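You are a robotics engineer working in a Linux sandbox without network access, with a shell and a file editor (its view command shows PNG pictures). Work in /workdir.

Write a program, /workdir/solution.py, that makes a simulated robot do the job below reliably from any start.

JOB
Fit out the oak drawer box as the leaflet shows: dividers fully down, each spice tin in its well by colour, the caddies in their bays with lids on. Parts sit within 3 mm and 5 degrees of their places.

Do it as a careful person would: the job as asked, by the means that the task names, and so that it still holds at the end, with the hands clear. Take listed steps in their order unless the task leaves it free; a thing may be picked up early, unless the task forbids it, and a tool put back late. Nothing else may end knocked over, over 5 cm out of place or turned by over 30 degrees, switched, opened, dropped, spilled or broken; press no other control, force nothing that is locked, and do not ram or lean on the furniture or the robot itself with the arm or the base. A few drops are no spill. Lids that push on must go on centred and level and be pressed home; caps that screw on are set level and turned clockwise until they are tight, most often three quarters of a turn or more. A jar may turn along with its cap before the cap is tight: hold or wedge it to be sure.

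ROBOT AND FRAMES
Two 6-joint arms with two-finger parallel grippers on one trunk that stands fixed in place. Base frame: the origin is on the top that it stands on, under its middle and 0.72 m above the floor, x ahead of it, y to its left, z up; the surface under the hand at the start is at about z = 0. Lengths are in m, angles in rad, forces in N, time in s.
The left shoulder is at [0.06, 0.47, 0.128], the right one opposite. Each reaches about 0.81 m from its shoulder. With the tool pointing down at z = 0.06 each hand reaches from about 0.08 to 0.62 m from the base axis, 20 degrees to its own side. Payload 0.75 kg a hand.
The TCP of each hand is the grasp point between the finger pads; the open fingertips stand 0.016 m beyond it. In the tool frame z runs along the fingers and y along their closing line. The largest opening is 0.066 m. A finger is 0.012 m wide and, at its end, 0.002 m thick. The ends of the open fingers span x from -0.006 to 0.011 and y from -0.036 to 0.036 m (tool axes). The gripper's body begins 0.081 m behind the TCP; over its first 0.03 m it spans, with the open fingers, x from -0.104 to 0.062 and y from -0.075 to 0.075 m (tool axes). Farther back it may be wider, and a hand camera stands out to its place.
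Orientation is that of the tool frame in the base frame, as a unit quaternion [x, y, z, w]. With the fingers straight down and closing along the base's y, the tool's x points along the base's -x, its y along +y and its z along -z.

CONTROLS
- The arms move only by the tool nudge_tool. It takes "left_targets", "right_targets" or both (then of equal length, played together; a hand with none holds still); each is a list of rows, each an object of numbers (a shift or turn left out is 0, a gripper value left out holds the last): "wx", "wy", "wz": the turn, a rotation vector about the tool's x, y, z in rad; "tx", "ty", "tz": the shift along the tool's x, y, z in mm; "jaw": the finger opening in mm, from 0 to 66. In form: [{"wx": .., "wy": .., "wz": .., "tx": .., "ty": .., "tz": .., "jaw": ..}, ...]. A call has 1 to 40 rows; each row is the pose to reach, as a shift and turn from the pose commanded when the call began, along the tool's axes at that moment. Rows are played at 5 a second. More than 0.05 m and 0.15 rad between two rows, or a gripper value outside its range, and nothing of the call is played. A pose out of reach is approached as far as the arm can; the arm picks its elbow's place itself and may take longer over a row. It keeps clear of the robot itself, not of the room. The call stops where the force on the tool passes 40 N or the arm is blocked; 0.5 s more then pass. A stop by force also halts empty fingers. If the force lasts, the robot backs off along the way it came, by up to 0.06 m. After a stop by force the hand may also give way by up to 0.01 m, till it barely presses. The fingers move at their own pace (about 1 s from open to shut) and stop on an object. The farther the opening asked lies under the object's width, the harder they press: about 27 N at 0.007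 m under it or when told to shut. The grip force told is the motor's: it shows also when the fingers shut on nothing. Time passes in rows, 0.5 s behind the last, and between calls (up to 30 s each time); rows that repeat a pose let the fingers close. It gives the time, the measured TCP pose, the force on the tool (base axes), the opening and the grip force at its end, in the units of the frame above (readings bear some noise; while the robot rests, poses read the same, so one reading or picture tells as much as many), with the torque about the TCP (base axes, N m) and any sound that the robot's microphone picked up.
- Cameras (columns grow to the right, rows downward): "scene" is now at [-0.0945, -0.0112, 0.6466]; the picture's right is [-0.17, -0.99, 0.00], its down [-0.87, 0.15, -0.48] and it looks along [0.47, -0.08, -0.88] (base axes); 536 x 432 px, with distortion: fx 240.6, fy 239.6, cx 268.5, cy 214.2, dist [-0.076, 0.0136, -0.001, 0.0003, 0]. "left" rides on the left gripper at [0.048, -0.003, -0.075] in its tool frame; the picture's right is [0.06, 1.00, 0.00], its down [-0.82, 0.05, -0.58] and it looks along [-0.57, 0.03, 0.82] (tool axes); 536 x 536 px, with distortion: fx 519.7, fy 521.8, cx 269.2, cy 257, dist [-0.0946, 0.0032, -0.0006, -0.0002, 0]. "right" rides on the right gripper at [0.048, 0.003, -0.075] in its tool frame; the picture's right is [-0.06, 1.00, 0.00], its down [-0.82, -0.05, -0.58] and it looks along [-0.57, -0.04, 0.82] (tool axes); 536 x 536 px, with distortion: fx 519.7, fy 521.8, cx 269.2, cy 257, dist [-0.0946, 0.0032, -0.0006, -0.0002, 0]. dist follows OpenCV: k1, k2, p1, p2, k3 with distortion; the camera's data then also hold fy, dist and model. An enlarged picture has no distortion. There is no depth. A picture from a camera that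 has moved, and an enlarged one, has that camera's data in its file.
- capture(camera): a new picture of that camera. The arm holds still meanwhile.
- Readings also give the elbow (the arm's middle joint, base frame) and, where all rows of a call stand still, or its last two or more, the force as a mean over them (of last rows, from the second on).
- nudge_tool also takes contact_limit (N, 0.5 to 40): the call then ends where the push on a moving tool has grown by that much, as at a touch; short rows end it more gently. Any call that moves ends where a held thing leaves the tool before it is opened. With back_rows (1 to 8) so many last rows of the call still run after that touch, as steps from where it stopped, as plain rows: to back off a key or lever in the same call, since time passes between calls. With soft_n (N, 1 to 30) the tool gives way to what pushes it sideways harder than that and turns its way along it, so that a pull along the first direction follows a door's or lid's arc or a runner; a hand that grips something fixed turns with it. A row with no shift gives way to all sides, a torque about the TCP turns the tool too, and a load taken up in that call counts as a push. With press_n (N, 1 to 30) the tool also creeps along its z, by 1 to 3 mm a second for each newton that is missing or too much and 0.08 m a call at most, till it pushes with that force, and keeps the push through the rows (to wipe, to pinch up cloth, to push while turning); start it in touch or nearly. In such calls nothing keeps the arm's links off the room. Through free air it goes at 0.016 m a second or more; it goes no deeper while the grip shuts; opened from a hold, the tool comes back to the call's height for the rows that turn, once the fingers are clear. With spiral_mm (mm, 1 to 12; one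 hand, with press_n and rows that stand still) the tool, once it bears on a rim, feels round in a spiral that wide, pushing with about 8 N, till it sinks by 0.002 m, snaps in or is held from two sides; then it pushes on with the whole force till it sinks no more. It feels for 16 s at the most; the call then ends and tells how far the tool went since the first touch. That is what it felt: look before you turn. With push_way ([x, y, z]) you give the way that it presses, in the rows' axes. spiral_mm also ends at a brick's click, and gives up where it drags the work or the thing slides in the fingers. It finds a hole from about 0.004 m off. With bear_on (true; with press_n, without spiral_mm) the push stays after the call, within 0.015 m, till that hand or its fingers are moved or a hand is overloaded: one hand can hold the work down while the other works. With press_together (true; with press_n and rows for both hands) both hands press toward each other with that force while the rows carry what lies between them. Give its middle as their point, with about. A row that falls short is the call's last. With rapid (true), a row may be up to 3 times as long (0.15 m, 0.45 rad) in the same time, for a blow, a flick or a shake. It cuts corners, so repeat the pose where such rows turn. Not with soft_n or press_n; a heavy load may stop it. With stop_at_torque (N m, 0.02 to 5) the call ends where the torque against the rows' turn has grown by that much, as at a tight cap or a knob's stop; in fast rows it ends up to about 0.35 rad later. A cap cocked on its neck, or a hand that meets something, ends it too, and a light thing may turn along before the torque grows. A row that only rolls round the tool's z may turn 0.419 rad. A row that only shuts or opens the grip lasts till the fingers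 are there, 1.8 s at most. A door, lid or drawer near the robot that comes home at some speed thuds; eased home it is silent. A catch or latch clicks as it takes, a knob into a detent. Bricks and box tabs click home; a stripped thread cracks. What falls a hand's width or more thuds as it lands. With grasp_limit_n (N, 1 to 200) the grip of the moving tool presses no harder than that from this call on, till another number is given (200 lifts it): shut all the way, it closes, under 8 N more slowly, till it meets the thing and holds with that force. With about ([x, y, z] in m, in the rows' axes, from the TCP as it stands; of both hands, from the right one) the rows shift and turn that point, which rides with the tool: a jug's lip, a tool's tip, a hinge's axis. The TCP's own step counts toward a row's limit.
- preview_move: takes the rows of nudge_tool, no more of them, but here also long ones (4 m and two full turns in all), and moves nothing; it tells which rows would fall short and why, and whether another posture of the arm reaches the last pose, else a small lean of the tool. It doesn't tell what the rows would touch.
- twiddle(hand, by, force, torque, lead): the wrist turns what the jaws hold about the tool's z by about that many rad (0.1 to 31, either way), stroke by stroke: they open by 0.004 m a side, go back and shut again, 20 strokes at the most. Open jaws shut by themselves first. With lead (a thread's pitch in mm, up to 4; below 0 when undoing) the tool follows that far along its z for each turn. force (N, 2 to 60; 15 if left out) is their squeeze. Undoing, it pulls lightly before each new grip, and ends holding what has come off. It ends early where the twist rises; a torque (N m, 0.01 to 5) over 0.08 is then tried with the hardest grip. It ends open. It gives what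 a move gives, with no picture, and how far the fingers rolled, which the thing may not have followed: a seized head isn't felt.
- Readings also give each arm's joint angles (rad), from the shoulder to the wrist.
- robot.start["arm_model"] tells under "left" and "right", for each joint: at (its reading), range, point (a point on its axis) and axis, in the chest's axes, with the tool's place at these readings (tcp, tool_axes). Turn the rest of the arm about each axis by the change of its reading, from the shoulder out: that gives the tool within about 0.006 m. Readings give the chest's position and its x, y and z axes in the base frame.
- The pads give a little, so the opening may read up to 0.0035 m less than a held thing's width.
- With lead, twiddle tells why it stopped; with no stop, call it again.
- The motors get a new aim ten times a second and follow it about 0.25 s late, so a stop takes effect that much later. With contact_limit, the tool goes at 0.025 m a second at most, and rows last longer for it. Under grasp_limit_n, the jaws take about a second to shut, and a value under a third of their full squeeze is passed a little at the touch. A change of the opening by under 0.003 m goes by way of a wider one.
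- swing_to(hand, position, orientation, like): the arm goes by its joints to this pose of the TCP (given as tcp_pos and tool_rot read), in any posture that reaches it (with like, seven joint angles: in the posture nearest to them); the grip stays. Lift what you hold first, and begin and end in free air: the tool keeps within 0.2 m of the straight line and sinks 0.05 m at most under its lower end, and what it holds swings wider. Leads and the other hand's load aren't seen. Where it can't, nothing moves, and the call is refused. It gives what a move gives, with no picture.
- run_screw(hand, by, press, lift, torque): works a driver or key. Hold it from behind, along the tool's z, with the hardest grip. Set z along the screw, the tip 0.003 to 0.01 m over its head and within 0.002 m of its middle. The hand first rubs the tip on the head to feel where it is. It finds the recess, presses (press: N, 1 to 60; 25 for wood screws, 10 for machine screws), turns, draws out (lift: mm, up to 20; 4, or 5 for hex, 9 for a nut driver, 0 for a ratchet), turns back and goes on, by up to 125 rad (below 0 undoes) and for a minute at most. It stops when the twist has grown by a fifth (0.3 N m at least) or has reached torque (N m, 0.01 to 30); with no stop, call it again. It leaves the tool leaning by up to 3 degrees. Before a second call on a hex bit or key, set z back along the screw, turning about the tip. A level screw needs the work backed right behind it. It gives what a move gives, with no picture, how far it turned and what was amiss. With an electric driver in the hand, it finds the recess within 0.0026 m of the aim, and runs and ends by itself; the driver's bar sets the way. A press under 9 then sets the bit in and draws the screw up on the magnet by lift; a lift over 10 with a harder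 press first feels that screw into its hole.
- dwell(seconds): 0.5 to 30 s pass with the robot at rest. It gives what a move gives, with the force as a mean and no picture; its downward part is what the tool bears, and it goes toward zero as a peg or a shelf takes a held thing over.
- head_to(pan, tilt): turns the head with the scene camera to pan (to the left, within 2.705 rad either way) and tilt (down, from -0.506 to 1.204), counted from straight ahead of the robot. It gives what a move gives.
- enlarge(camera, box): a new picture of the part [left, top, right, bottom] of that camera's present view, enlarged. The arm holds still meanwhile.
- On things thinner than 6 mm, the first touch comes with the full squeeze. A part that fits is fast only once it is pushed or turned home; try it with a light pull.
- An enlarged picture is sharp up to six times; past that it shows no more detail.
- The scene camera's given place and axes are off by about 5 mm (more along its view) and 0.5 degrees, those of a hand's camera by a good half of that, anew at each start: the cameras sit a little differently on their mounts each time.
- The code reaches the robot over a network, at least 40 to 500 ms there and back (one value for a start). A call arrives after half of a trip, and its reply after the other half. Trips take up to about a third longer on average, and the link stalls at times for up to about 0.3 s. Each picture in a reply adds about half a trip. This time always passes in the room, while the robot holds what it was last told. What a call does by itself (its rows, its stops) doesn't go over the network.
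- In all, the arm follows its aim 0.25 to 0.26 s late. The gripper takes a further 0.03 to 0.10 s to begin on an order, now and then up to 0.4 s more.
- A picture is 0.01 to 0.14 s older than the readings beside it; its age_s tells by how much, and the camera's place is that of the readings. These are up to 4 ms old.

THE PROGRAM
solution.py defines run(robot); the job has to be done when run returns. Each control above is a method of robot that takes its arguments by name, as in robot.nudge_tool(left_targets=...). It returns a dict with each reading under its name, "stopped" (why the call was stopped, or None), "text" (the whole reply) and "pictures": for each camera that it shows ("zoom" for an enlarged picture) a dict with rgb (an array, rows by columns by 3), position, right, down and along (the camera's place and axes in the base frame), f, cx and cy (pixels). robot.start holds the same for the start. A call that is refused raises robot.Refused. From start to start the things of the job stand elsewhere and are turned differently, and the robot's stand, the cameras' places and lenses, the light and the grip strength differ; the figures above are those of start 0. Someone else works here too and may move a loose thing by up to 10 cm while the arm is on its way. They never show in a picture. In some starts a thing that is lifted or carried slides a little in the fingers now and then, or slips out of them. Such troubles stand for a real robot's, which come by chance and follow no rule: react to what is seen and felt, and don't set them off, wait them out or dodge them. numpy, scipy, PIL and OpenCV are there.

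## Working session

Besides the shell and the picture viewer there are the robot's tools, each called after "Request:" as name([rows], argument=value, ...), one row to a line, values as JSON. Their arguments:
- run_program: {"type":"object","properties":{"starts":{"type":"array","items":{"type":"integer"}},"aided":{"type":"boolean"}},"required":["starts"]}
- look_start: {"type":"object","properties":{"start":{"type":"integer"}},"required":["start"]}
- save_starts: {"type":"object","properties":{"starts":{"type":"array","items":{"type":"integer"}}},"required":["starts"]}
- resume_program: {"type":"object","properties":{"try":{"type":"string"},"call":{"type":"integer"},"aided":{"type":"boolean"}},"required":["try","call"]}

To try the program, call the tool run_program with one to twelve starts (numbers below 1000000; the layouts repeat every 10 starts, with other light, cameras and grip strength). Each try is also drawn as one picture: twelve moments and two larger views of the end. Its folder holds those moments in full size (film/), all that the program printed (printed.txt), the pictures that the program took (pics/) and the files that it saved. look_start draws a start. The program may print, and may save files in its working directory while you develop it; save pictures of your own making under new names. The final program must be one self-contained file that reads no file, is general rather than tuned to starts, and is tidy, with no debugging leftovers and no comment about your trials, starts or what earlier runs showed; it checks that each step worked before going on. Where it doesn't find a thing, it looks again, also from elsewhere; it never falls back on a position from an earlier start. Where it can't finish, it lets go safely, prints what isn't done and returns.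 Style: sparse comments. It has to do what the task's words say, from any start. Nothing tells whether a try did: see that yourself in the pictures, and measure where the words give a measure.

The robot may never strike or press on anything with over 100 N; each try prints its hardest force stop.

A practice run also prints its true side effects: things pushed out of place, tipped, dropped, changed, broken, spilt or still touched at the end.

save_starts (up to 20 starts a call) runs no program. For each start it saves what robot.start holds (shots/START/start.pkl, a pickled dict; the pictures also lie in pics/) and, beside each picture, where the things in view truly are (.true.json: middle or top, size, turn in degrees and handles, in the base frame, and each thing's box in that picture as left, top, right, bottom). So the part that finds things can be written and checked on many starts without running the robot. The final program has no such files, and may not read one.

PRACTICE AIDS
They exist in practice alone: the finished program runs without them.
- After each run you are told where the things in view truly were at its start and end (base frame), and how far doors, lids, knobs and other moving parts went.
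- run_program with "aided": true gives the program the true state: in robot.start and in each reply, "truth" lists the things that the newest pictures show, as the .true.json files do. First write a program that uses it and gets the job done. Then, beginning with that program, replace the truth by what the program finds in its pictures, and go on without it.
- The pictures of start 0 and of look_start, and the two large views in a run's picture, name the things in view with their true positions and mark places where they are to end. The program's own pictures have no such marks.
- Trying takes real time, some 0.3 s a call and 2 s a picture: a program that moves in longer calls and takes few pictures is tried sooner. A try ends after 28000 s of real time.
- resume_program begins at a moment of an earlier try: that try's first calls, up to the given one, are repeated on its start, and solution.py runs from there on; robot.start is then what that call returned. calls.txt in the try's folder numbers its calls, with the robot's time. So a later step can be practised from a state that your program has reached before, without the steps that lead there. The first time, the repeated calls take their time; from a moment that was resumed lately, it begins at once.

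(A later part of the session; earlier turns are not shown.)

```bash
cd /workdir && cat src/h_job.py hooks.py
```

```text
# ---------------------------------------------------------------- paths

def eased(rows):
    s = np.arange(1, rows + 1) / rows
    return 0.5 * s + 0.25 * (1 - np.cos(math.pi * s))


def line(A, B, step=0.02):
    d = gap(B, A)
    rows = math.ceil(max(np.linalg.norm(d[:3]) / step, np.linalg.norm(d[3:]) / 0.07, 1e-6))
    return [moved(A, d * s) for s in eased(rows)]


def arc(arm, A, B):
    """A level swing about the shoulder that turns the tool the way its wrist allows."""
    qa, qb = arm.joints(A), arm.joints(B)
    if qa is None or qb is None:
        raise Trouble(f"out of the {arm.name} arm's reach")
    yaw = qb[0] - qa[0] - qb[5] + qa[5]
    yaw += wrap(yaw_of(B @ inv(A)) - yaw)
    tilt = rotvec((rz(-yaw) @ B @ inv(A))[:3, :3])
    wrists = [T[:3, 3] - HAND * T[:3, 2] - SHOULDER[arm.name] for T in (A, B)]
    a, b = [np.array([math.hypot(w[0], w[1]), math.atan2(w[1], w[0]), T[2, 3]]) for w, T in zip(wrists, (A, B))]

    def at(s):
        r, bearing, z = a + (b - a) * s
        R = rz(yaw * s)[:3, :3] @ rot(tilt * s) @ A[:3, :3]
        p = SHOULDER[arm.name] + (r * math.cos(bearing), r * math.sin(bearing), 0) + HAND * R[:, 2]
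        return pose((p[0], p[1], z), R)

    steps = np.array([apart(at(s), at(s + 0.1)) for s in np.arange(10) / 10]).max(0) * 10
    return [at(s) for s in eased(max(1, math.ceil(max(steps / (0.022, 0.085)))))]


def wiggled(path, axes, size):
    """The path with the hand rocking about the wrist, by size (x, y, and yaw at 0.1 m) in the given axes."""
    out = []
    for i, H in enumerate(path):
        fade = min(1.0, (i + 1) / 3, (len(path) - 1 - i) / 3)
        x, y, yaw = fade * np.asarray(size) * np.sin(2 * math.pi * i / np.array([7.0, 9.5, 5.5]))
        wrist = H[:3, 3] - HAND * H[:3, 2]
        out.append(pose(wrist, rot(axes @ (y / 0.23, -x / 0.23, yaw / 0.1))) @ pose(-wrist) @ H)
    return out


def hinged(spread, thing):
    """Covariance of a held thing's pose from deviations about the fingertips."""
    x, y, z = thing.local[:3, 3] - (PAD_X, 0, 0.6 * TIP)
    A = np.eye(6)
    A[:3, 3:] = [[0, z, -y], [-z, 0, x], [y, -x, 0]]
    return A @ np.diag(np.square(spread)) @ A.T


# ---------------------------------------------------------------- the job

# A part goes in by stages. Waypoints are offsets from its place in the box's axes: x, y, z in mm and a
# tilt in degrees. It passes one edge with room to spare, then leans on that side to pass the opposite one.
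Stage = namedtuple("Stage", "waypoints wiggle look")
HOME = Stage([(0, 0, -3, 0)], None, True)
INTO_GROOVES = Stage([(0, 1.5, 62, 2.2), (0, 1.5, 53.5, 2.2), (0, -2.5, 53, 2.2), (0, -2.5, 44, 0.8)], (1.2, 0, 0.8), True)


def stages(kind, goal):
    if kind == "dark":
        return [INTO_GROOVES, HOME]
    if kind == "cross":
        return [INTO_GROOVES, Stage([(0, 0, 24, 0), (0, 0, 12, 0)], (0.7, 0.7, 0), False), HOME]
    if kind == "twin":
        return [Stage([(1.5, 0, 58, 0), (1.5, 0, 46, 0)], (0, 1.2, 0), False),
                Stage([(-2, 0, 43, 0), (-2, 0, 39, 0), (-2, 0, 36, 0), (-2, 0, 32, 0)], (0, 1.2, 1.0), True), HOME]
    if kind == "rack":
        return [Stage([(-3, 2.5, 62, 2.2), (-3, 2.5, 53.5, 2.2), (-3, -3, 53, 2.2), (-3, -3, 45.5, 0.5)], (0, 0, 0), False),
                Stage([(3.5, 0, 44, 0), (3.5, 0, 32, 0)], (0, 0, 0.6), True), HOME]
    if kind == "caddy":
        x = 3 * (goal[0, 3] < GROOVES[0] * MM)
        return [Stage([(x, -3, 59, 0), (x, -3, 46, 0)], None, False),
                Stage([(-x, 3, 44, 0), (-x, 3, 38, 0), (-x, 3, 32, 0)], (1.2, 0, 1.0), False), HOME]
    if kind == "tin":
        return [Stage([(0, 0, 26, 0), (0, 0, 20, 0), (0, 0, 14, 0)], (1.0, 1.0, 0), False), HOME]
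    return [Stage([(0, 0, 10, 0), (0, 0, 4, 0), (0, 0, -2, 0)], (1.0, 1.0, 1.0), True)]


FINGERTIP = np.array([[0, 0, TIP]])
IN_HAND = np.array([1.5 * MM, 0.5 * MM, 1.5 * MM, 0.02, 0.04, 0.02])


class Job:
    def __init__(self, robot):
        self.world = World(robot)
        self.box = self.world.box

    def travel(self, arm, B, jaw=None, rest=2):
        """Up to cruising height, across, and down to B."""
        held = [t for t in self.world.parts if t.parent is arm]
        low = corners(held[0].shape, held[0].local) if held else FINGERTIP
        A = arm.at()
        up, over = [raised(T, max(0.0, CRUISE - 0.01 - apply(T, low)[:, 2].min())) for T in (A, B)]
        arm.follow(line(A, up, 0.012) + arc(arm, up, over) + line(over, B, 0.012), jaw, rest)

    def park(self, arm):
        """Out of the way, with the hand camera on the box."""
        p = np.array([0.24, SHOULDER[arm.name][1], 0.27])
        bearing = math.atan2(*(self.box.at()[:3, 3] - p)[1::-1])
        H = shift(*p) @ rz(bearing) @ DOWN @ ry(-0.35)
        empty = all(t.parent is not arm for t in self.world.parts)
        if max(apart(arm.at(), H)) > 0.05:
            self.travel(arm, H, rest=1)
        if empty and arm.jaw < OPEN:
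            arm.grip(OPEN, 2)

    def settle(self, arm, H, points, tolerance, tries=3):
        for _ in range(tries):
            miss = apply(arm.at(), points) - apply(H, points)
            if np.abs(miss * (1, 1, 0.5)).max() < tolerance:
                break
            arm.follow([H], free=False)

    def calibrate(self, arm):
        """Finds where the hand camera sits and how the joints are off, from a few views of the box."""
        centre = self.box.at()[:3, 3] + (0, 0, 0.03)
        bearing = math.atan2(*(centre - SHOULDER[arm.name])[1::-1])
        side = math.copysign(1, SHOULDER[arm.name][1])
        shots = []
        for swivel, pitch, jaw in ((-0.6, 0.3, OPEN), (0.0, 0.1, 0.05), (0.6, 0.3, OPEN)):
            for lean, distance in ((0, 0.3), (0.1, 0.32), (0.2, 0.34), (0.3, 0.4)):
                R = rz(bearing + side * swivel) @ DOWN @ ry(-pitch - lean)
                H = shift(*centre) @ R @ pose(-distance * arm.camera[:3, 2] - arm.camera[:3, 3])
                if strain(arm, H) < 0.3:
                    self.travel(arm, raised(H, max(0.0, 0.13 - H[2, 3])), jaw)
                    shots.append((arm.picture(), arm.q, arm.width))
                    break

        def fingers(width):
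            return lambda p: [("finger", FINGERS[k], inv(p["camera"]) @ shift(y=k * width / 2), SNUG) for k in (-1, 1)]

        fit = Fit({"camera": Unknown(arm.camera, [2 * MM] * 3 + [0.004] * 3)}, [(p, fingers(w)) for p, _, w in shots])
        if fit.solve(2):
            arm.camera = fit.poses["camera"]
        good = 0
        for picture, arm.q, arm.width in shots:
            fit = self.world.fit([(picture, arm)], {arm: arm.spread()}, 3 if good else 8)
            if fit and fit.support()[1] > 0.55:
                self.world.accept(fit)
                good += 1
        self.park(arm)
        if good < 2:
            raise Trouble(f"the {arm.name} hand camera did not make out the box")

    def pick(self, arm, thing, grasp):
        world = self.world
        H = thing.at() @ grasp.T
        above = raised(H, max(0.03, 0.1 - H[2, 3]))
        view = shift(*(above[:3, :3] @ (0.025, 0, -0.03))[:2]) @ above
        if strain(arm, view) == math.inf or clearance(BODY_POINTS, view, world.fixtures) < 0.02:
            view = above
        self.travel(arm, view, OPEN)
        others = sorted((t for t in world.things() if t.parent is None and t not in (thing, self.box, world.stand)),
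                        key=lambda t: apart(t.at(), H)[0])[:3]
        fit = world.fit([(arm.picture(), arm)], {arm: arm.spread(), **{t: t.spread for t in [thing] + others}}, 2)
        if not fit or fit.quality(thing.name) < 0.4:
            raise Trouble("it is not where it was")
        if any(fit.support(t.name)[0] > 40 and fit.quality(t.name) < 0.25 for t in others):
            raise Trouble("something near it has moved")
        world.accept(fit)
        H = thing.at() @ grasp.T
        above, near = raised(H, above[2, 3] - H[2, 3]), raised(H, 0.03)
        arm.follow(line(arm.at(), above) + line(above, near), grasp.wide)
        self.settle(arm, near, FINGERTIP, 2 * MM)
        arm.follow(line(near, H, 0.008))
        self.close(arm, thing, grasp)

    def close(self, arm, thing, grasp):
        T = thing.at()
        if apart(arm.at(), T @ grasp.T)[0] > 7 * MM:
            raise Trouble("the fingers met something")
        self.settle(arm, T @ grasp.T, FINGERTIP, 1.2 * MM)
        arm.grip(max(0.0, grasp.width - 12 * MM), 3)
        if not -4.2 * MM < arm.width - grasp.width < 5 * MM:
            raise Trouble("the grip missed")
        d = gap(inv(arm.at()) @ T @ grasp.T, np.eye(4)) * (1, 0, 1, 0, 1, 0)
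        thing.parent, thing.local, thing.grasp = arm, moved(np.eye(4), d) @ inv(grasp.T), grasp

    def measure(self, arm, thing, area):
        """Finds hand, held part and box in the pictures of all three cameras."""
        world, other = self.world, self.world.other(arm)
        area = np.r_[corners(thing.shape, thing.at(), 0.04), corners(thing.shape, area, 0.04)]
        close_by = apart(other.at(), thing.at())[0] < 0.2
        views = [(arm.picture(), arm), (world.zoom(area),), (other.picture(None if close_by else area), other)]
        for scale, effort in ((1, 3), (4, 10)):
            fit = world.fit(views, {arm: arm.spread(), other: other.spread(), thing: hinged(IN_HAND * scale, thing),
                                    self.box: level(0.3 * MM * scale ** 2, 0.002 * scale ** 2)}, effort)
            if fit and fit.quality(thing.name) > 0.5 and (fit.support("box")[0] < 60 or fit.quality("box") > 0.45):
                return world.accept(fit)
        raise Trouble("lost sight of it or of the box")

    def offsets(self, thing, T):
        """How far the corners of the part's underside are from where they would be at T."""
        feet = corners(thing.shape, np.eye(4))[:4]
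        return apply(thing.at(), feet) - apply(T, feet)

    def waypoint(self, thing, x, y, z, tilt):
        return self.box.at() @ moved(thing.goal, np.array([x * MM, y * MM, z * MM, tilt * DEG, 0, 0]))

    def pass_stage(self, arm, thing, stage, vigour):
        """Tries one stage; True if the part got to its end."""
        poses = [self.waypoint(thing, *w) @ inv(thing.local) for w in stage.waypoints]
        arm.follow(line(arm.at(), poses[0], 0.006), free=False)
        if len(poses) > 1:
            self.settle(arm, poses[0], corners(thing.shape, thing.local)[:4], 1.2 * MM, 2)
            path = [H for A, B in zip(poses, poses[1:]) for H in line(A, B, (0.7 if stage.wiggle else 3) * MM)]
            arm.follow(wiggled(path, self.box.at()[:3, :3], np.array(stage.wiggle or (0, 0, 0)) * vigour * MM), free=False)
        x, y, z, tilt = stage.waypoints[-1]
        lag = self.offsets(thing, self.waypoint(thing, x, y, max(z, 0), tilt))[:, 2].max()
        if stage.look or lag > 3 * MM:
            self.measure(arm, thing, self.box.at() @ thing.goal)
            lag = self.offsets(thing, self.waypoint(thing, x, y, max(z, 0), tilt))[:, 2].max()
        return lag < (4.5 * MM if z > 0 else 2.2 * MM)

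    def lower_in(self, arm, thing):
        route = stages(thing.kind, thing.goal)
        x, y, z, tilt = route[0].waypoints[0]
        self.travel(arm, self.waypoint(thing, x, y, 72 if thing.kind == "tin" else z + 10, tilt) @ inv(thing.local))
        self.measure(arm, thing, self.box.at() @ thing.goal)
        for stage in route:
            if not any(self.pass_stage(arm, thing, stage, vigour) for vigour in (1, 1.5, 2, 1, 2.5)):
                raise Trouble("it did not go in")

    def set_down(self, arm, thing, T):
        self.travel(arm, raised(T, 0.02) @ inv(thing.local))
        self.measure(arm, thing, T)
        arm.follow(line(arm.at(), raised(T, -2 * MM) @ inv(thing.local), 0.004), free=False)

    def let_go(self, arm, thing, parent):
        thing.put(thing.at(), parent)
        arm.follow([arm.at()], rest=0)
        arm.grip(thing.grasp.loose, 2)
        self.park(arm)

    def check(self, thing):
        world = self.world
        area = corners(thing.shape, thing.at(), 0.05)
        views = [(world.zoom(area),)] + [(arm.picture(area), arm) for arm in world.arms]
        spreads = {thing: level(0.7 * MM, 0.01, 2 * MM, 0.015), self.box: level(0.5 * MM, 0.003)}
        fit = world.fit(views, {**spreads, **{arm: arm.spread() for arm in world.arms}}, 2)
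        if not fit or fit.quality(thing.name) < 0.4:
            raise Trouble("it is not where it was put")
        world.accept(fit)
        distance, angle = apart(thing.local, thing.goal)
        thing.done = distance < 2.6 * MM and angle < 4 * DEG

    def open_goals(self, thing):
        world = self.world
        if thing.kind == "tin":
            return [world.rack.local @ inv(world.rack.goal) @ PLACES["tin"][world.tins.index(thing)]]
        goals = PLACES[thing.kind]
        if thing.kind == "lid":
            goals = [shift(*c.local[:2, 3], goals[0][2, 3]) @ rz(yaw_of(c.local)) for c in world.caddies]
        return [g for g in goals if not any(t.done and t.kind == thing.kind and apart(t.goal, g)[0] < 0.01 for t in world.parts)]

    def fit_part(self, thing):
        plan = Planner(self.world, thing).plan(self.open_goals(thing), not thing.stops)
        arm, grasp = plan.first
        if thing.parent is not arm:
            self.pick(arm, thing, grasp)
        if plan.meeting is not None:
            self.hand_over(thing, arm, plan.meeting, *plan.last)
            arm = plan.last[0]
        if plan.stop is not None:
            self.set_down(arm, thing, plan.stop)
            thing.stops += 1
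            self.let_go(arm, thing, None)
            return
        thing.goal = plan.goal
        self.lower_in(arm, thing)
        self.let_go(arm, thing, self.box)
        self.check(thing)

    def hand_over(self, thing, giver, meeting, taker, grasp):
        hold = thing.grasp
        self.travel(giver, meeting @ inv(thing.local))
        view = meeting @ grasp.T @ shift(z=-0.05)
        wait = homeward(taker, view, 0.12)
        self.travel(taker, wait, OPEN, 0)
        taker.follow(line(wait, view))
        self.measure(giver, thing, meeting)
        H = thing.at() @ grasp.T
        near = H @ shift(z=-0.035)
        taker.follow(line(taker.at(), near), grasp.wide)
        taker.follow(line(near, H, 0.008))
        self.close(taker, thing, grasp)
        giver.grip(hold.wide, 3)
        A = giver.at()
        B = A @ shift(z=-0.05)
        giver.follow(line(A, B, 0.012) + line(B, homeward(giver, B, 0.12)), rest=0)
        self.park(giver)

    def recover(self, thing, trouble):
        world = self.world
        if isinstance(trouble, Dropped):
            thing.parent = thing.local = None
        for arm in world.arms:
            if thing.parent is not arm and arm.jaw < arm.width:
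                arm.grip(min(OPEN, arm.width + 8 * MM), 3)
            self.park(arm)
        world.refresh(thing)

    def begin(self):
        for arm in self.world.arms:
            arm.swing(shift(0.2, 1.1 * SHOULDER[arm.name][1], 0.26) @ DOWN)
        self.world.survey()
        for arm in self.world.arms:
            self.calibrate(arm)


def run(robot):
    job = Job(robot)
    job.begin()
    for thing in job.world.parts:
        for _ in range(5):
            try:
                if thing.local is None:
                    raise Trouble("not found")
                job.fit_part(thing)
            except Trouble as trouble:
                print(f"{thing.name}: {str(trouble)[:70]}")
                job.recover(thing, trouble)
            if thing.done:
                break
        else:
            print("not done:", thing.name)
            if thing in job.world.dividers or thing.parent in job.world.arms or thing.kind in ("rack", "caddy"):
                return


# ======================= development hooks
import time as _t, pickle as _pk, os as _os, traceback as _tb, copy as _cp
np.set_printoptions(precision=1,suppress=True,linewidth=220)
_S=dict(n=0,t0=_t.time(),rt=0,truth={},log=None,world=None,pics=0,calls=0)
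def LOG(*a):
    if _S['log'] is None: _S['log']=open('log.txt','w')
    print(f"{_S['calls']:4d}",*a,file=_S['log'],flush=True)
def _f(v,k=1000,p=1): return '('+' '.join(f'{x*k:.{p}f}' for x in np.ravel(v))+')'
def _d(d): return _f(d[:3])+_f(d[3:],1/DEG)
class _Rec:
    def __init__(s,r): s.r=r; s.start=r.start; s.Refused=r.Refused
    def __getattr__(s,n):
        def f(**k):
            r=getattr(s.r,n)(**k); _S['calls']+=1; _S['rt']=r.get('time_s',_S['rt']); _S['pics']+=len(r.get('pictures') or ())
            if 'time_s' in r and 'left_ft_force' in r: _S['last']=r
            if r.get('truth'): _S['truth']=r['truth']
            if r.get('stopped'): LOG('STOPPED',r['stopped'])
            for l in r['text'].split('\n'):
                if any(w in l.lower() for w in('sound','heard','click','thud','microph')): LOG('SOUND',l[:150])
            return r
        return f
def _wrap(cls,name,before=None,after=None):
    old=getattr(cls,name)
    def f(self,*a,**k):
        x=before(self,*a,**k) if before else None
        r=old(self,*a,**k)
        if after: after(self,r,x,*a,**k)
        return r
    setattr(cls,name,f)
def _overlay(f):
    ims=[]
    for v,(pic,_) in enumerate(f.views):
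        im=np.zeros((536,536,3),np.uint8); im[:pic.height]=pic.rgb
        uv=f.uv+f.normal*(f.J@(f.u-f.origin))[:,None]
        for p,ok,n in zip(uv[f.view==v],f.agrees[f.view==v],f.names[f.view==v]):
            cv2.circle(im,tuple(np.rint(p).astype(int).tolist()),1,((0,255,0) if n in f.unknowns and n!='box' else (0,200,255)) if ok else (255,0,255),-1)
        ims.append(im)
    im=np.hstack(ims); cv2.putText(im,str(_S['n']),(3,16),0,.6,(255,255,0),2)
    cv2.imwrite(f"f{_S['n']:03d}.jpg",im[...,::-1],[1,88])
def _state(w):
    return dict(things={t.name:(t.parent and t.parent.name,t.local,t.done,t.goal) for t in w.things()},arms={a.name:{k:_cp.deepcopy(getattr(a,k)) for k in('q','width','error','slack','camera')} for a in w.arms},tint=w.tint,head=w.head.cam)
def _pic(p): return dict(png=cv2.imencode('.jpg',p.rgb,[1,97])[1],cam=p.cam,focal=p.focal,centre=p.centre,dist=p.dist)
def _fit(w,f,t0,views,spreads,effort=1,**k):
    if len(views[0])==1 and views[0][0].focal[0]<620: return
    _S['n']+=1
    _pk.dump((_state(w),[(_pic(v[0]),)+tuple(a.name for a in v[1:]) for v in views],{x.name:s for x,s in spreads.items()},effort,_S['truth']),open(f"f{_S['n']:03d}.pkl",'wb'))
    if f is None: LOG('   fit',_S['n'],'NONE'); return
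    _overlay(f)
    o=[]
    for n,u in f.unknowns.items():
        d=gap(f.poses[n],u.T)
        o.append(n[:5]+(_d(d) if n!='box' else _f(d[:2])+_f(d[5:],1/DEG))+(''if n in('left','right') else '['+' '.join('%d:%.0f'%(f.support(n,v)[0],100*f.support(n,v)[1]) for v in range(len(views)))+' q%.0f]'%(100*f.quality(n))))
    LOG('   fit',_S['n'],' '.join(o),'%.1fs'%(_t.time()-t0))
_wrap(World,'fit',lambda *a,**k:_t.time(),_fit)
def _follow(a,r,x,path,jaw=None,rest=2,free=True,**k):
    _pk.dump((a.name,x,[a.joints(H) for H in path],rest,free,a.q),open('moves.pkl','ab'))
    if rest and VERBOSE: LOG('   ',a.name[0],'move',len(path),'err',_d(gap(a.at(),path[-1])),'q',_f(a.q-a.joints(path[-1]),p=0),'F',_f(_S['last'][a.name+'_ft_force'],1,0),'w%.1f'%(a.width*1e3))
_wrap(Arm,'follow',lambda a,*x,**k:(a.q,a.drag.copy()),_follow)
_wrap(Arm,'grip',None,lambda a,r,x,jaw,*k:LOG('   ',a.name[0],'grip %.1f -> %.1f  %.0fN'%(jaw*1e3,a.width*1e3,_S['last'][a.name+'_grip_force'])))
def _gs(hold):
    a,g=hold; tip=apply(g.T,[PAD_X,0,TIP])*1e3; return f"{a.name[0].upper()}({tip[0]:.0f},{tip[1]:.0f},{tip[2]:.0f}|{math.degrees(math.asin(g.T[2,0])):.0f})"
_wrap(Planner,'plan',lambda s,*a:_t.time(),lambda s,r,t0,*a:LOG('PLAN',s.thing.name,_gs(r.first),'' if r.meeting is None else _f(r.meeting[:3,3],p=0)+'%.0f '%(yaw_of(r.meeting)/DEG)+_gs(r.last),'' if r.stop is None else 'STOP'+_f(r.stop[:3,3],p=0),'cost %.1f %.1fs'%(r.cost,_t.time()-t0),'real %.0f robot %.0f'%(_t.time()-_S['t0'],_S['rt'])))
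_wrap(Job,'recover',lambda j,thing,tr:LOG('TROUBLE',thing.name,repr(tr)[:120],[_f(a.at()[:3,3],p=0) for a in j.world.arms]))
_wrap(Job,'pass_stage',None,lambda j,r,x,arm,thing,st,v:LOG('  STAGE',st.waypoints[-1][2],v,'ok' if r else 'BLOCKED',_where(j,thing).split('est')[0]))
def _where(j,thing):
    if thing.goal is None: return ''
    s='off'+_d(gap(inv(j.box.at()@thing.goal)@thing.at(),np.eye(4)))
    c=corners(thing.shape,thing.at()).mean(0); T=[t for t in _S['truth'] or () if np.linalg.norm(np.array(t['centre'])-c)<.02 and 'box' not in t['name']]; B=[t for t in _S['truth'] or () if 'box' in t['name']]
    if T and B:
        t=min(T,key=lambda t:np.linalg.norm(np.array(t['centre'])-c)); b=B[0]; G=shift(*b['centre'][:2],.002)@rz(b['yaw']*DEG)@shift(0,-.0245)@thing.goal
        s+=' est-true'+_f(apply(inv(j.box.at()@thing.goal),c)-apply(inv(G),t['centre']))
    return s
_wrap(Job,'measure',None,lambda j,r,x,arm,thing,*a,**k:LOG('  MEAS',_where(j,thing)))
_wrap(Job,'check',None,lambda j,r,x,thing,*a,**k:LOG('  CHECK',thing.name,thing.done,_where(j,thing)))
_wrap(World,'survey',None,lambda w,r,x:LOG('SURVEY',' '.join(t.name[:3]+_f(t.at()[:3,3],p=0) for t in w.things()),'fix',_d(gap(w.head_fix,np.eye(4)))))
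VERBOSE=True
_run=run
def run(robot):
    try: _run(_Rec(robot))
    except Exception: LOG(_tb.format_exc()); print(_tb.format_exc()[-300:])
    print('real %.0f robot %.0f pics %d calls %d'%(_t.time()-_S['t0'],_S['rt'],_S['pics'],_S['calls']))
```

```bash
cd /workdir && cat src/b_vision.py
```

```text
# ---------------------------------------------------------------- pictures and shapes

class Picture:
    def __init__(self, data):
        self.rgb = np.ascontiguousarray(data["rgb"], np.uint8)
        self.height, self.width = self.rgb.shape[:2]
        u, _, v = np.linalg.svd(np.c_[data["right"], data["down"], data["along"]])
        self.cam = pose(data["position"], u @ v)
        self.focal = np.array([data["f"], data.get("fy", data["f"])], float)
        self.centre = np.array([data["cx"], data["cy"]], float) - 0.5
        self.dist = np.asarray(data.get("dist", np.zeros(5)), float)
        self.log = np.log(cv2.GaussianBlur(self.rgb.astype(np.float32), (0, 0), 0.7) + 14)

    def project(self, P):
        """Pixels of points in the camera's frame; points it cannot see land far outside."""
        z = np.maximum(P[..., 2], 1e-3)
        x, y = P[..., 0] / z, P[..., 1] / z
        if self.dist.any():
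            k1, k2, p1, p2, _ = self.dist
            x, y = np.clip(x, -9, 9), np.clip(y, -9, 9)
            r = np.minimum(x * x + y * y, 3.0)
            k = 1 + r * (k1 + k2 * r)
            x, y = x * k + 2 * p1 * x * y + p2 * (r + 2 * x * x), y * k + p1 * (r + 2 * y * y) + 2 * p2 * x * y
        return np.stack([x, y], -1) * self.focal + self.centre

    def rays(self, uv):
        K = np.array([[self.focal[0], 0, self.centre[0]], [0, self.focal[1], self.centre[1]], [0, 0, 1]])
        xy = cv2.undistortPoints(np.asarray(uv, float).reshape(-1, 1, 2), K, self.dist)[:, 0]
        return np.c_[xy, np.ones(len(xy))]

    def inside(self, uv, margin=4):
        return ((uv[..., 0] > margin) & (uv[..., 0] < self.width - 1 - margin)
                & (uv[..., 1] > margin) & (uv[..., 1] < self.height - 1 - margin))


def enlarged(robot, camera, wide, points):
    """A new picture of the part of a camera's wide view that holds the points (camera's frame)."""
    uv = wide.project(points)
    frame = np.array([wide.width, wide.height], float)
    size = frame * np.clip((np.ptp(uv, axis=0) / frame).max(), 1 / 6, 0.98)
    low = np.clip((uv.min(0) + uv.max(0) - size) / 2, 0, frame - size - 1e-3)
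    return Picture(robot.enlarge(camera=camera, box=np.r_[low, low + size].tolist())["pictures"]["zoom"])


def sample(image, uv):
    uv = np.asarray(uv, np.float32)
    flat = uv.reshape(-1, 2)
    grid = np.zeros((-(-len(flat) // 1000) * 1000 or 1000, 2), np.float32)
    grid[:len(flat)] = np.clip(flat, -1e4, 1e4)
    out = cv2.remap(image, grid.reshape(-1, 1000, 2), None, cv2.INTER_LINEAR, borderMode=cv2.BORDER_REPLICATE)
    return out.reshape((-1,) + image.shape[2:])[:len(flat)].reshape(uv.shape[:-1] + image.shape[2:])


class Shape:
    """Solid blocks, wedges and upright rods, and the edges that a camera sees on them. Built in mm."""

    def __init__(self):
        self.blocks, self.wedges, self.rods, self.holes = [], [], [], []
        self.lines, self.rings = [], []
        self._dense = None

    def block(self, x, y, z, edges=False):
        self.blocks.append(np.array([sorted(x), sorted(y), sorted(z)], float).T * MM)
        if edges:
            self.frame(x, y, z[0]).frame(x, y, z[1]).posts(x, y, z)
        return self

    def wedge(self, corners):
        self.wedges.append(np.unique(ConvexHull(np.array(corners, float) * MM).equations.round(6), axis=0))
        return self

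    def rod(self, r, z):
        self.rods.append(np.array([r, z[0], z[1]]) * MM)
        return self

    def hole(self, y, r):
        self.holes.append(np.array([y, r]) * MM)
        return self

    def path(self, *points):
        P = np.array(points, float) * MM
        self.lines += list(zip(P, P[1:]))
        return self

    def frame(self, x, y, z):
        return self.path(*[(x[i], y[j], z) for i, j in ((0, 0), (1, 0), (1, 1), (0, 1), (0, 0))])

    def posts(self, xs, ys, z):
        for x in xs:
            for y in ys:
                self.path((x, y, z[0]), (x, y, z[1]))
        return self

    def ring(self, r, z, y=0.0):
        self.rings.append(np.array([r, y, z]) * MM)
        return self

    def edges(self, eye):
        """Points about 1 mm apart on all edges, their directions, and their edge number plus fraction."""
        if self._dense is None:
            parts = [self._line(a, b) for a, b in self.lines]
            for r, y, z in self.rings:
                t = np.arange(0.5, round(2 * math.pi * r / MM)) / round(2 * math.pi * r / MM)
                c, s = np.cos(2 * math.pi * t), np.sin(2 * math.pi * t)
                parts.append(np.c_[r * c, y + r * s, z + 0 * t, -s, c, 0 * t, t])
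            self._dense = parts
        parts = list(self._dense)
        for r, z0, z1 in self.rods:
            spread = math.acos(min(1.0, r / max(math.hypot(eye[0], eye[1]), 1e-9)))
            for a in math.atan2(eye[1], eye[0]) + np.array([-spread, spread]):
                x, y = r * math.cos(a), r * math.sin(a)
                parts.append(self._line(np.array([x, y, z0]), np.array([x, y, z1])))
        E = np.concatenate(parts)
        return E[:, :3], E[:, 3:6], E[:, 6] + np.repeat(np.arange(len(parts)), [len(p) for p in parts])

    @staticmethod
    def _line(a, b):
        length = np.linalg.norm(b - a)
        n = max(1, round(length / MM))
        t = np.arange(0.5, n) / n
        return np.c_[a + t[:, None] * (b - a), np.tile((b - a) / length, (n, 1)), t]

    def hides(self, eye, P, grow=-0.15 * MM):
        """Which of the sight lines from eye to the points pass through the solid."""
        d = P - eye
        d = np.where(np.abs(d) < 1e-9, 1e-9, d)
        hidden = np.zeros(len(P), bool)
        for lo, hi in self.blocks:
            a, b = (lo - grow - eye) / d, (hi + grow - eye) / d
            t0, t1 = np.maximum(np.minimum(a, b).max(1), 0), np.minimum(np.maximum(a, b).min(1), 1)
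            hit = t0 < t1
            for y, r in self.holes:
                ends = [np.hypot(eye[0] + t * d[:, 0], eye[1] + t * d[:, 1] - y) for t in (t0, t1)]
                hit &= np.maximum(*ends) > r - grow
            hidden |= hit
        for planes in self.wedges:
            rate = d @ planes[:, :3].T + 1e-12
            t = (grow - planes[:, 3] - planes[:, :3] @ eye) / rate
            hidden |= np.where(rate < 0, t, 0).max(1, initial=0) < np.where(rate > 0, t, 1).min(1, initial=1)
        for r, z0, z1 in self.rods:
            a, b = (z0 - grow - eye[2]) / d[:, 2], (z1 + grow - eye[2]) / d[:, 2]
            t0, t1 = np.maximum(np.minimum(a, b), 0), np.minimum(np.maximum(a, b), 1)
            t = np.clip(-(d[:, :2] @ eye[:2]) / (d[:, :2] ** 2).sum(1), t0, t1)
            hidden |= (t0 < t1) & (np.hypot(eye[0] + t * d[:, 0], eye[1] + t * d[:, 1]) < r + grow)
        return hidden

    def distance(self, P):
        """Distance of points from the solid, below zero inside it."""
        out = np.full(len(P), 9.0)
        for lo, hi in self.blocks:
            e = np.maximum(lo - P, P - hi)
            d = np.linalg.norm(np.maximum(e, 0), axis=1) + np.minimum(e.max(1), 0)
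            for y, r in self.holes:
                d = np.maximum(d, r - np.hypot(P[:, 0], P[:, 1] - y))
            out = np.minimum(out, d)
        for planes in self.wedges:
            out = np.minimum(out, (P @ planes[:, :3].T + planes[:, 3]).max(1))
        for r, z0, z1 in self.rods:
            e = np.c_[np.hypot(P[:, 0], P[:, 1]) - r, np.maximum(z0 - P[:, 2], P[:, 2] - z1)]
            out = np.minimum(out, np.linalg.norm(np.maximum(e, 0), axis=1) + np.minimum(e.max(1), 0))
        return out


def unhidden(P, solids):
    """Which points of the camera's frame lie behind none of the (shape, pose, growth) solids."""
    free = np.ones(len(P), bool)
    for shape, T, grow in solids:
        back = inv(T)
        free[free] = ~shape.hides(back[:3, 3], apply(back, P[free]), grow)
    return free


def visible_edges(picture, shape, T, solids, spacing):
    """Edge points of a shape at pose T in the camera's frame, about `spacing` pixels apart."""
    P, along, tag = shape.edges(inv(T)[:3, 3])
    C = apply(T, P)
    uv = picture.project(C)
    keep = np.flatnonzero(picture.inside(uv) & (C[:, 2] > 0.02))
    step = picture.project(apply(T, P[keep] + along[keep] * MM)) - uv[keep]
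    length = np.maximum(np.linalg.norm(step, axis=1), 1e-9)
    pick = np.flatnonzero(np.diff(np.floor(np.cumsum(length) / spacing + 0.5), prepend=0) > 0)
    pick = pick[unhidden(C[keep[pick]], solids)]
    return P[keep[pick]], uv[keep[pick]], step[pick] / length[pick, None], tag[keep[pick]]


def edge_table(picture, uv, tangent, reach):
    """For each point and each pixel across its edge: where the nearest picture edge is, and how plain."""
    normal = np.c_[-tangent[:, 1], tangent[:, 0]]
    s = np.arange(-reach - 3, reach + 4)
    line = uv[:, None] + normal[:, None] * s[None, :, None]
    strips = [sample(picture.log, line + tangent[:, None] * k) for k in (-4.5, -2.7, -0.9, 0.9, 2.7, 4.5)]
    a, b = [(p[:, 2:] - p[:, :-2]) / 3 for p in (sum(strips[:3]), sum(strips[3:]))]
    a, b = [g + 1.5 * (g - g.mean(-1, keepdims=True)) for g in (a, b)]
    g = np.sqrt(np.maximum((a * b).mean(-1), 0)) * picture.inside(line[:, 1:-1], 2)
    left, mid, right = g[:, :-2], g[:, 1:-1], g[:, 2:]
    floor = max(0.012, 2.0 * float(np.median(np.sqrt(((a - b) ** 2).mean(-1)))) / 2)
    nearby = cv2.dilate(mid, np.ones((1, 7), np.uint8))
    peak = (mid > left) & (mid >= right) & (mid > floor) & (mid > 0.35 * nearby)
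    at = s[2:-2] + 0.5 * (left - right) / np.minimum(left - 2 * mid + right, -1e-9)
    plain = np.where(peak, (mid - floor) / (mid - floor + 0.05), 0)
    n = peak.shape[1]
    index = np.arange(n)
    before = np.maximum.accumulate(np.where(peak, index, -9 * n), 1)
    after = np.minimum.accumulate(np.where(peak, index, 9 * n)[:, ::-1], 1)[:, ::-1]
    rows = np.arange(len(uv))[:, None]
    pull = [plain[rows, np.clip(k, 0, n - 1)] * (np.abs(k) < n) / (1.0 + (index - k) ** 2) for k in (before, after)]
    near = np.clip(np.where(pull[0] >= pull[1], before, after), 0, n - 1)
    return normal, np.where(peak, at, 0)[rows, near], plain[rows, near]


class Unknown:
    """A pose with a Gaussian prior on the d of moved(): six deviations or a covariance."""

    def __init__(self, T, spread):
        self.T = T
        spread = np.asarray(spread, float)
        w, V = np.linalg.eigh(spread if spread.ndim == 2 else np.diag(spread ** 2))
        self.root = V[:, w > 1e-13] * np.sqrt(w[w > 1e-13])


class Fit:
    """Finds the unknown poses that lay the shapes' edges on the pictures' edges.

    views holds (picture, layout); layout(poses) gives for every solid in the picture
    (name, shape, pose in the camera's frame, growth). Solids without a name only hide others.
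    """

    POINT_WEIGHT = 0.5

    def __init__(self, unknowns, views):
        self.unknowns, self.views = unknowns, views
        ends = np.cumsum([0] + [x.root.shape[1] for x in unknowns.values()])
        self.span = {k: slice(a, b) for k, a, b in zip(unknowns, ends, ends[1:])}
        self.size = ends[-1]
        self.rng = np.random.default_rng(0)

    def at(self, u):
        return {k: moved(x.T, x.root @ u[self.span[k]]) for k, x in self.unknowns.items()}

    def linearise(self, u, spacing, reach=None):
        """Edge points at u, how they move across their edges with u, and the picture edges near them."""
        step = 1e-3
        states = [self.at(u)] + [self.at(u + step * e) for e in np.eye(self.size)]
        groups = []
        for number, (picture, layout) in enumerate(self.views):
            layouts = [layout(s) for s in states]
            solids = [item[1:] for item in layouts[0]]
            found = []
            for i, (name, shape, T, _) in enumerate(layouts[0]):
                if name is None or all(np.array_equal(other[i][2], T) for other in layouts[1:]):
                    continue
                P, uv, tangent, tag = visible_edges(picture, shape, T, solids, spacing)
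                if len(P):
                    flow = np.stack([picture.project(apply(other[i][2], P)) - uv for other in layouts[1:]], 1)
                    J = (flow[..., 1] * tangent[:, :1] - flow[..., 0] * tangent[:, 1:]) / step
                    found.append((uv, tangent, J, np.full(len(P), name, object), tag, np.full(len(P), number)))
            if found:
                groups.append((picture, [np.concatenate(x) for x in zip(*found)]))
        if not groups:
            return False
        self.uv, _, self.J, self.names, self.tags, self.view = [
            np.concatenate(x) for x in zip(*[g[1] for g in groups])]
        self.reach = reach or int(np.clip(3 * np.percentile(np.linalg.norm(self.J, axis=1), 90), 8, 110))
        self.normal, self.edge_at, self.plain = [
            np.concatenate(x) for x in zip(*[edge_table(p, g[0], g[1], self.reach) for p, g in groups])]
        self.origin = u
        return True

    def match(self, U, width):
        d = (U - self.origin) @ self.J.T
        k = np.clip(np.rint(d).astype(int) + self.reach + 1, 0, self.edge_at.shape[1] - 1)
        k += np.arange(len(self.J)) * self.edge_at.shape[1]
        miss = self.edge_at.ravel()[k] - d
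        return miss, self.plain.ravel()[k], 1 / (1 + (miss / width) ** 2)

    def descend(self, U, widths):
        pairs = (self.J[:, :, None] * self.J[:, None, :]).reshape(len(self.J), -1)
        for width in widths:
            miss, plain, close = self.match(U, width)
            w = 2 * self.POINT_WEIGHT * plain * close ** 2 / width ** 2
            self.curvature = (w @ pairs).reshape(-1, self.size, self.size) + np.eye(self.size)
            U = U + np.linalg.solve(self.curvature, ((w * miss) @ self.J - U)[..., None])[..., 0]
        _, plain, close = self.match(U, widths[-1])
        return U, self.POINT_WEIGHT * (plain * close).sum(1) - 0.5 * (U ** 2).sum(1)

    def search(self, around, scatter, count, keep):
        """The best distinct minima that are found from many random beginnings."""
        if not self.linearise(around, 12):
            return []
        U = around + self.rng.normal(size=(count * 8, self.size)) * scatter * self.rng.uniform(0.3, 1.3, (count * 8, 1))
        wide = max(2.5, self.reach / 12)
        _, plain, close = self.match(U, wide)
        U = np.r_[around[None], U[np.argsort(-(plain * close).sum(1))[:count]]]
        U, score = self.descend(U, np.geomspace(1.5 * wide, 1.5, 8))
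        best = []
        for u in U[np.argsort(-score)]:
            if all(np.percentile(np.abs(self.J @ (u - b)), 95) > 3 for b in best):
                best.append(u)
                if len(best) == keep:
                    break
        return best

    def polish(self, u, widths):
        if not self.linearise(u, 8, 8):
            return u, -np.inf
        U, score = self.descend(u[None], widths)
        return U[0], score[0]

    def solve(self, effort=1):
        """Sets poses, covariance and per-point agreement; False if nothing is in view."""
        seeds = [np.zeros(self.size)]
        if effort:
            seeds = self.search(seeds[0], 1.0, 60 * effort, 3)
        if effort > 1:
            seeds = [v for u in seeds for v in self.search(u, 0.5, 60, 2)]
        if not seeds:
            return False
        u = max((self.polish(u, (3, 2, 1.5, 1.2)) for u in seeds), key=lambda x: x[1])[0]
        self.u, self.score = self.polish(u, (1.5, 1.2, 1.0, 1.0))
        if not np.isfinite(self.score):
            return False
        self.poses = self.at(self.u)
        cov = np.linalg.inv(self.curvature[0])
        self.cov = {k: x.root @ cov[self.span[k], self.span[k]] @ x.root.T for k, x in self.unknowns.items()}
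        miss, plain, close = [x[0] for x in self.match(self.u[None], 1.0)]
        self.agrees, self.merit = (np.abs(miss) < 1.6) & (plain > 0.1), plain * close
        return True

    def quality(self, name):
        """Mean plainness and closeness of a shape's edges."""
        return float(self.merit[self.names == name].sum() / max(1, (self.names == name).sum()))

    def support(self, name=None, view=None):
        """How many edge points should show, and the share of them that do."""
        pick = np.ones(len(self.J), bool)
        if name is not None:
            pick &= self.names == name
        if view is not None:
            pick &= self.view == view
        return int(pick.sum()), float(self.agrees[pick].mean()) if pick.any() else 0.0
```

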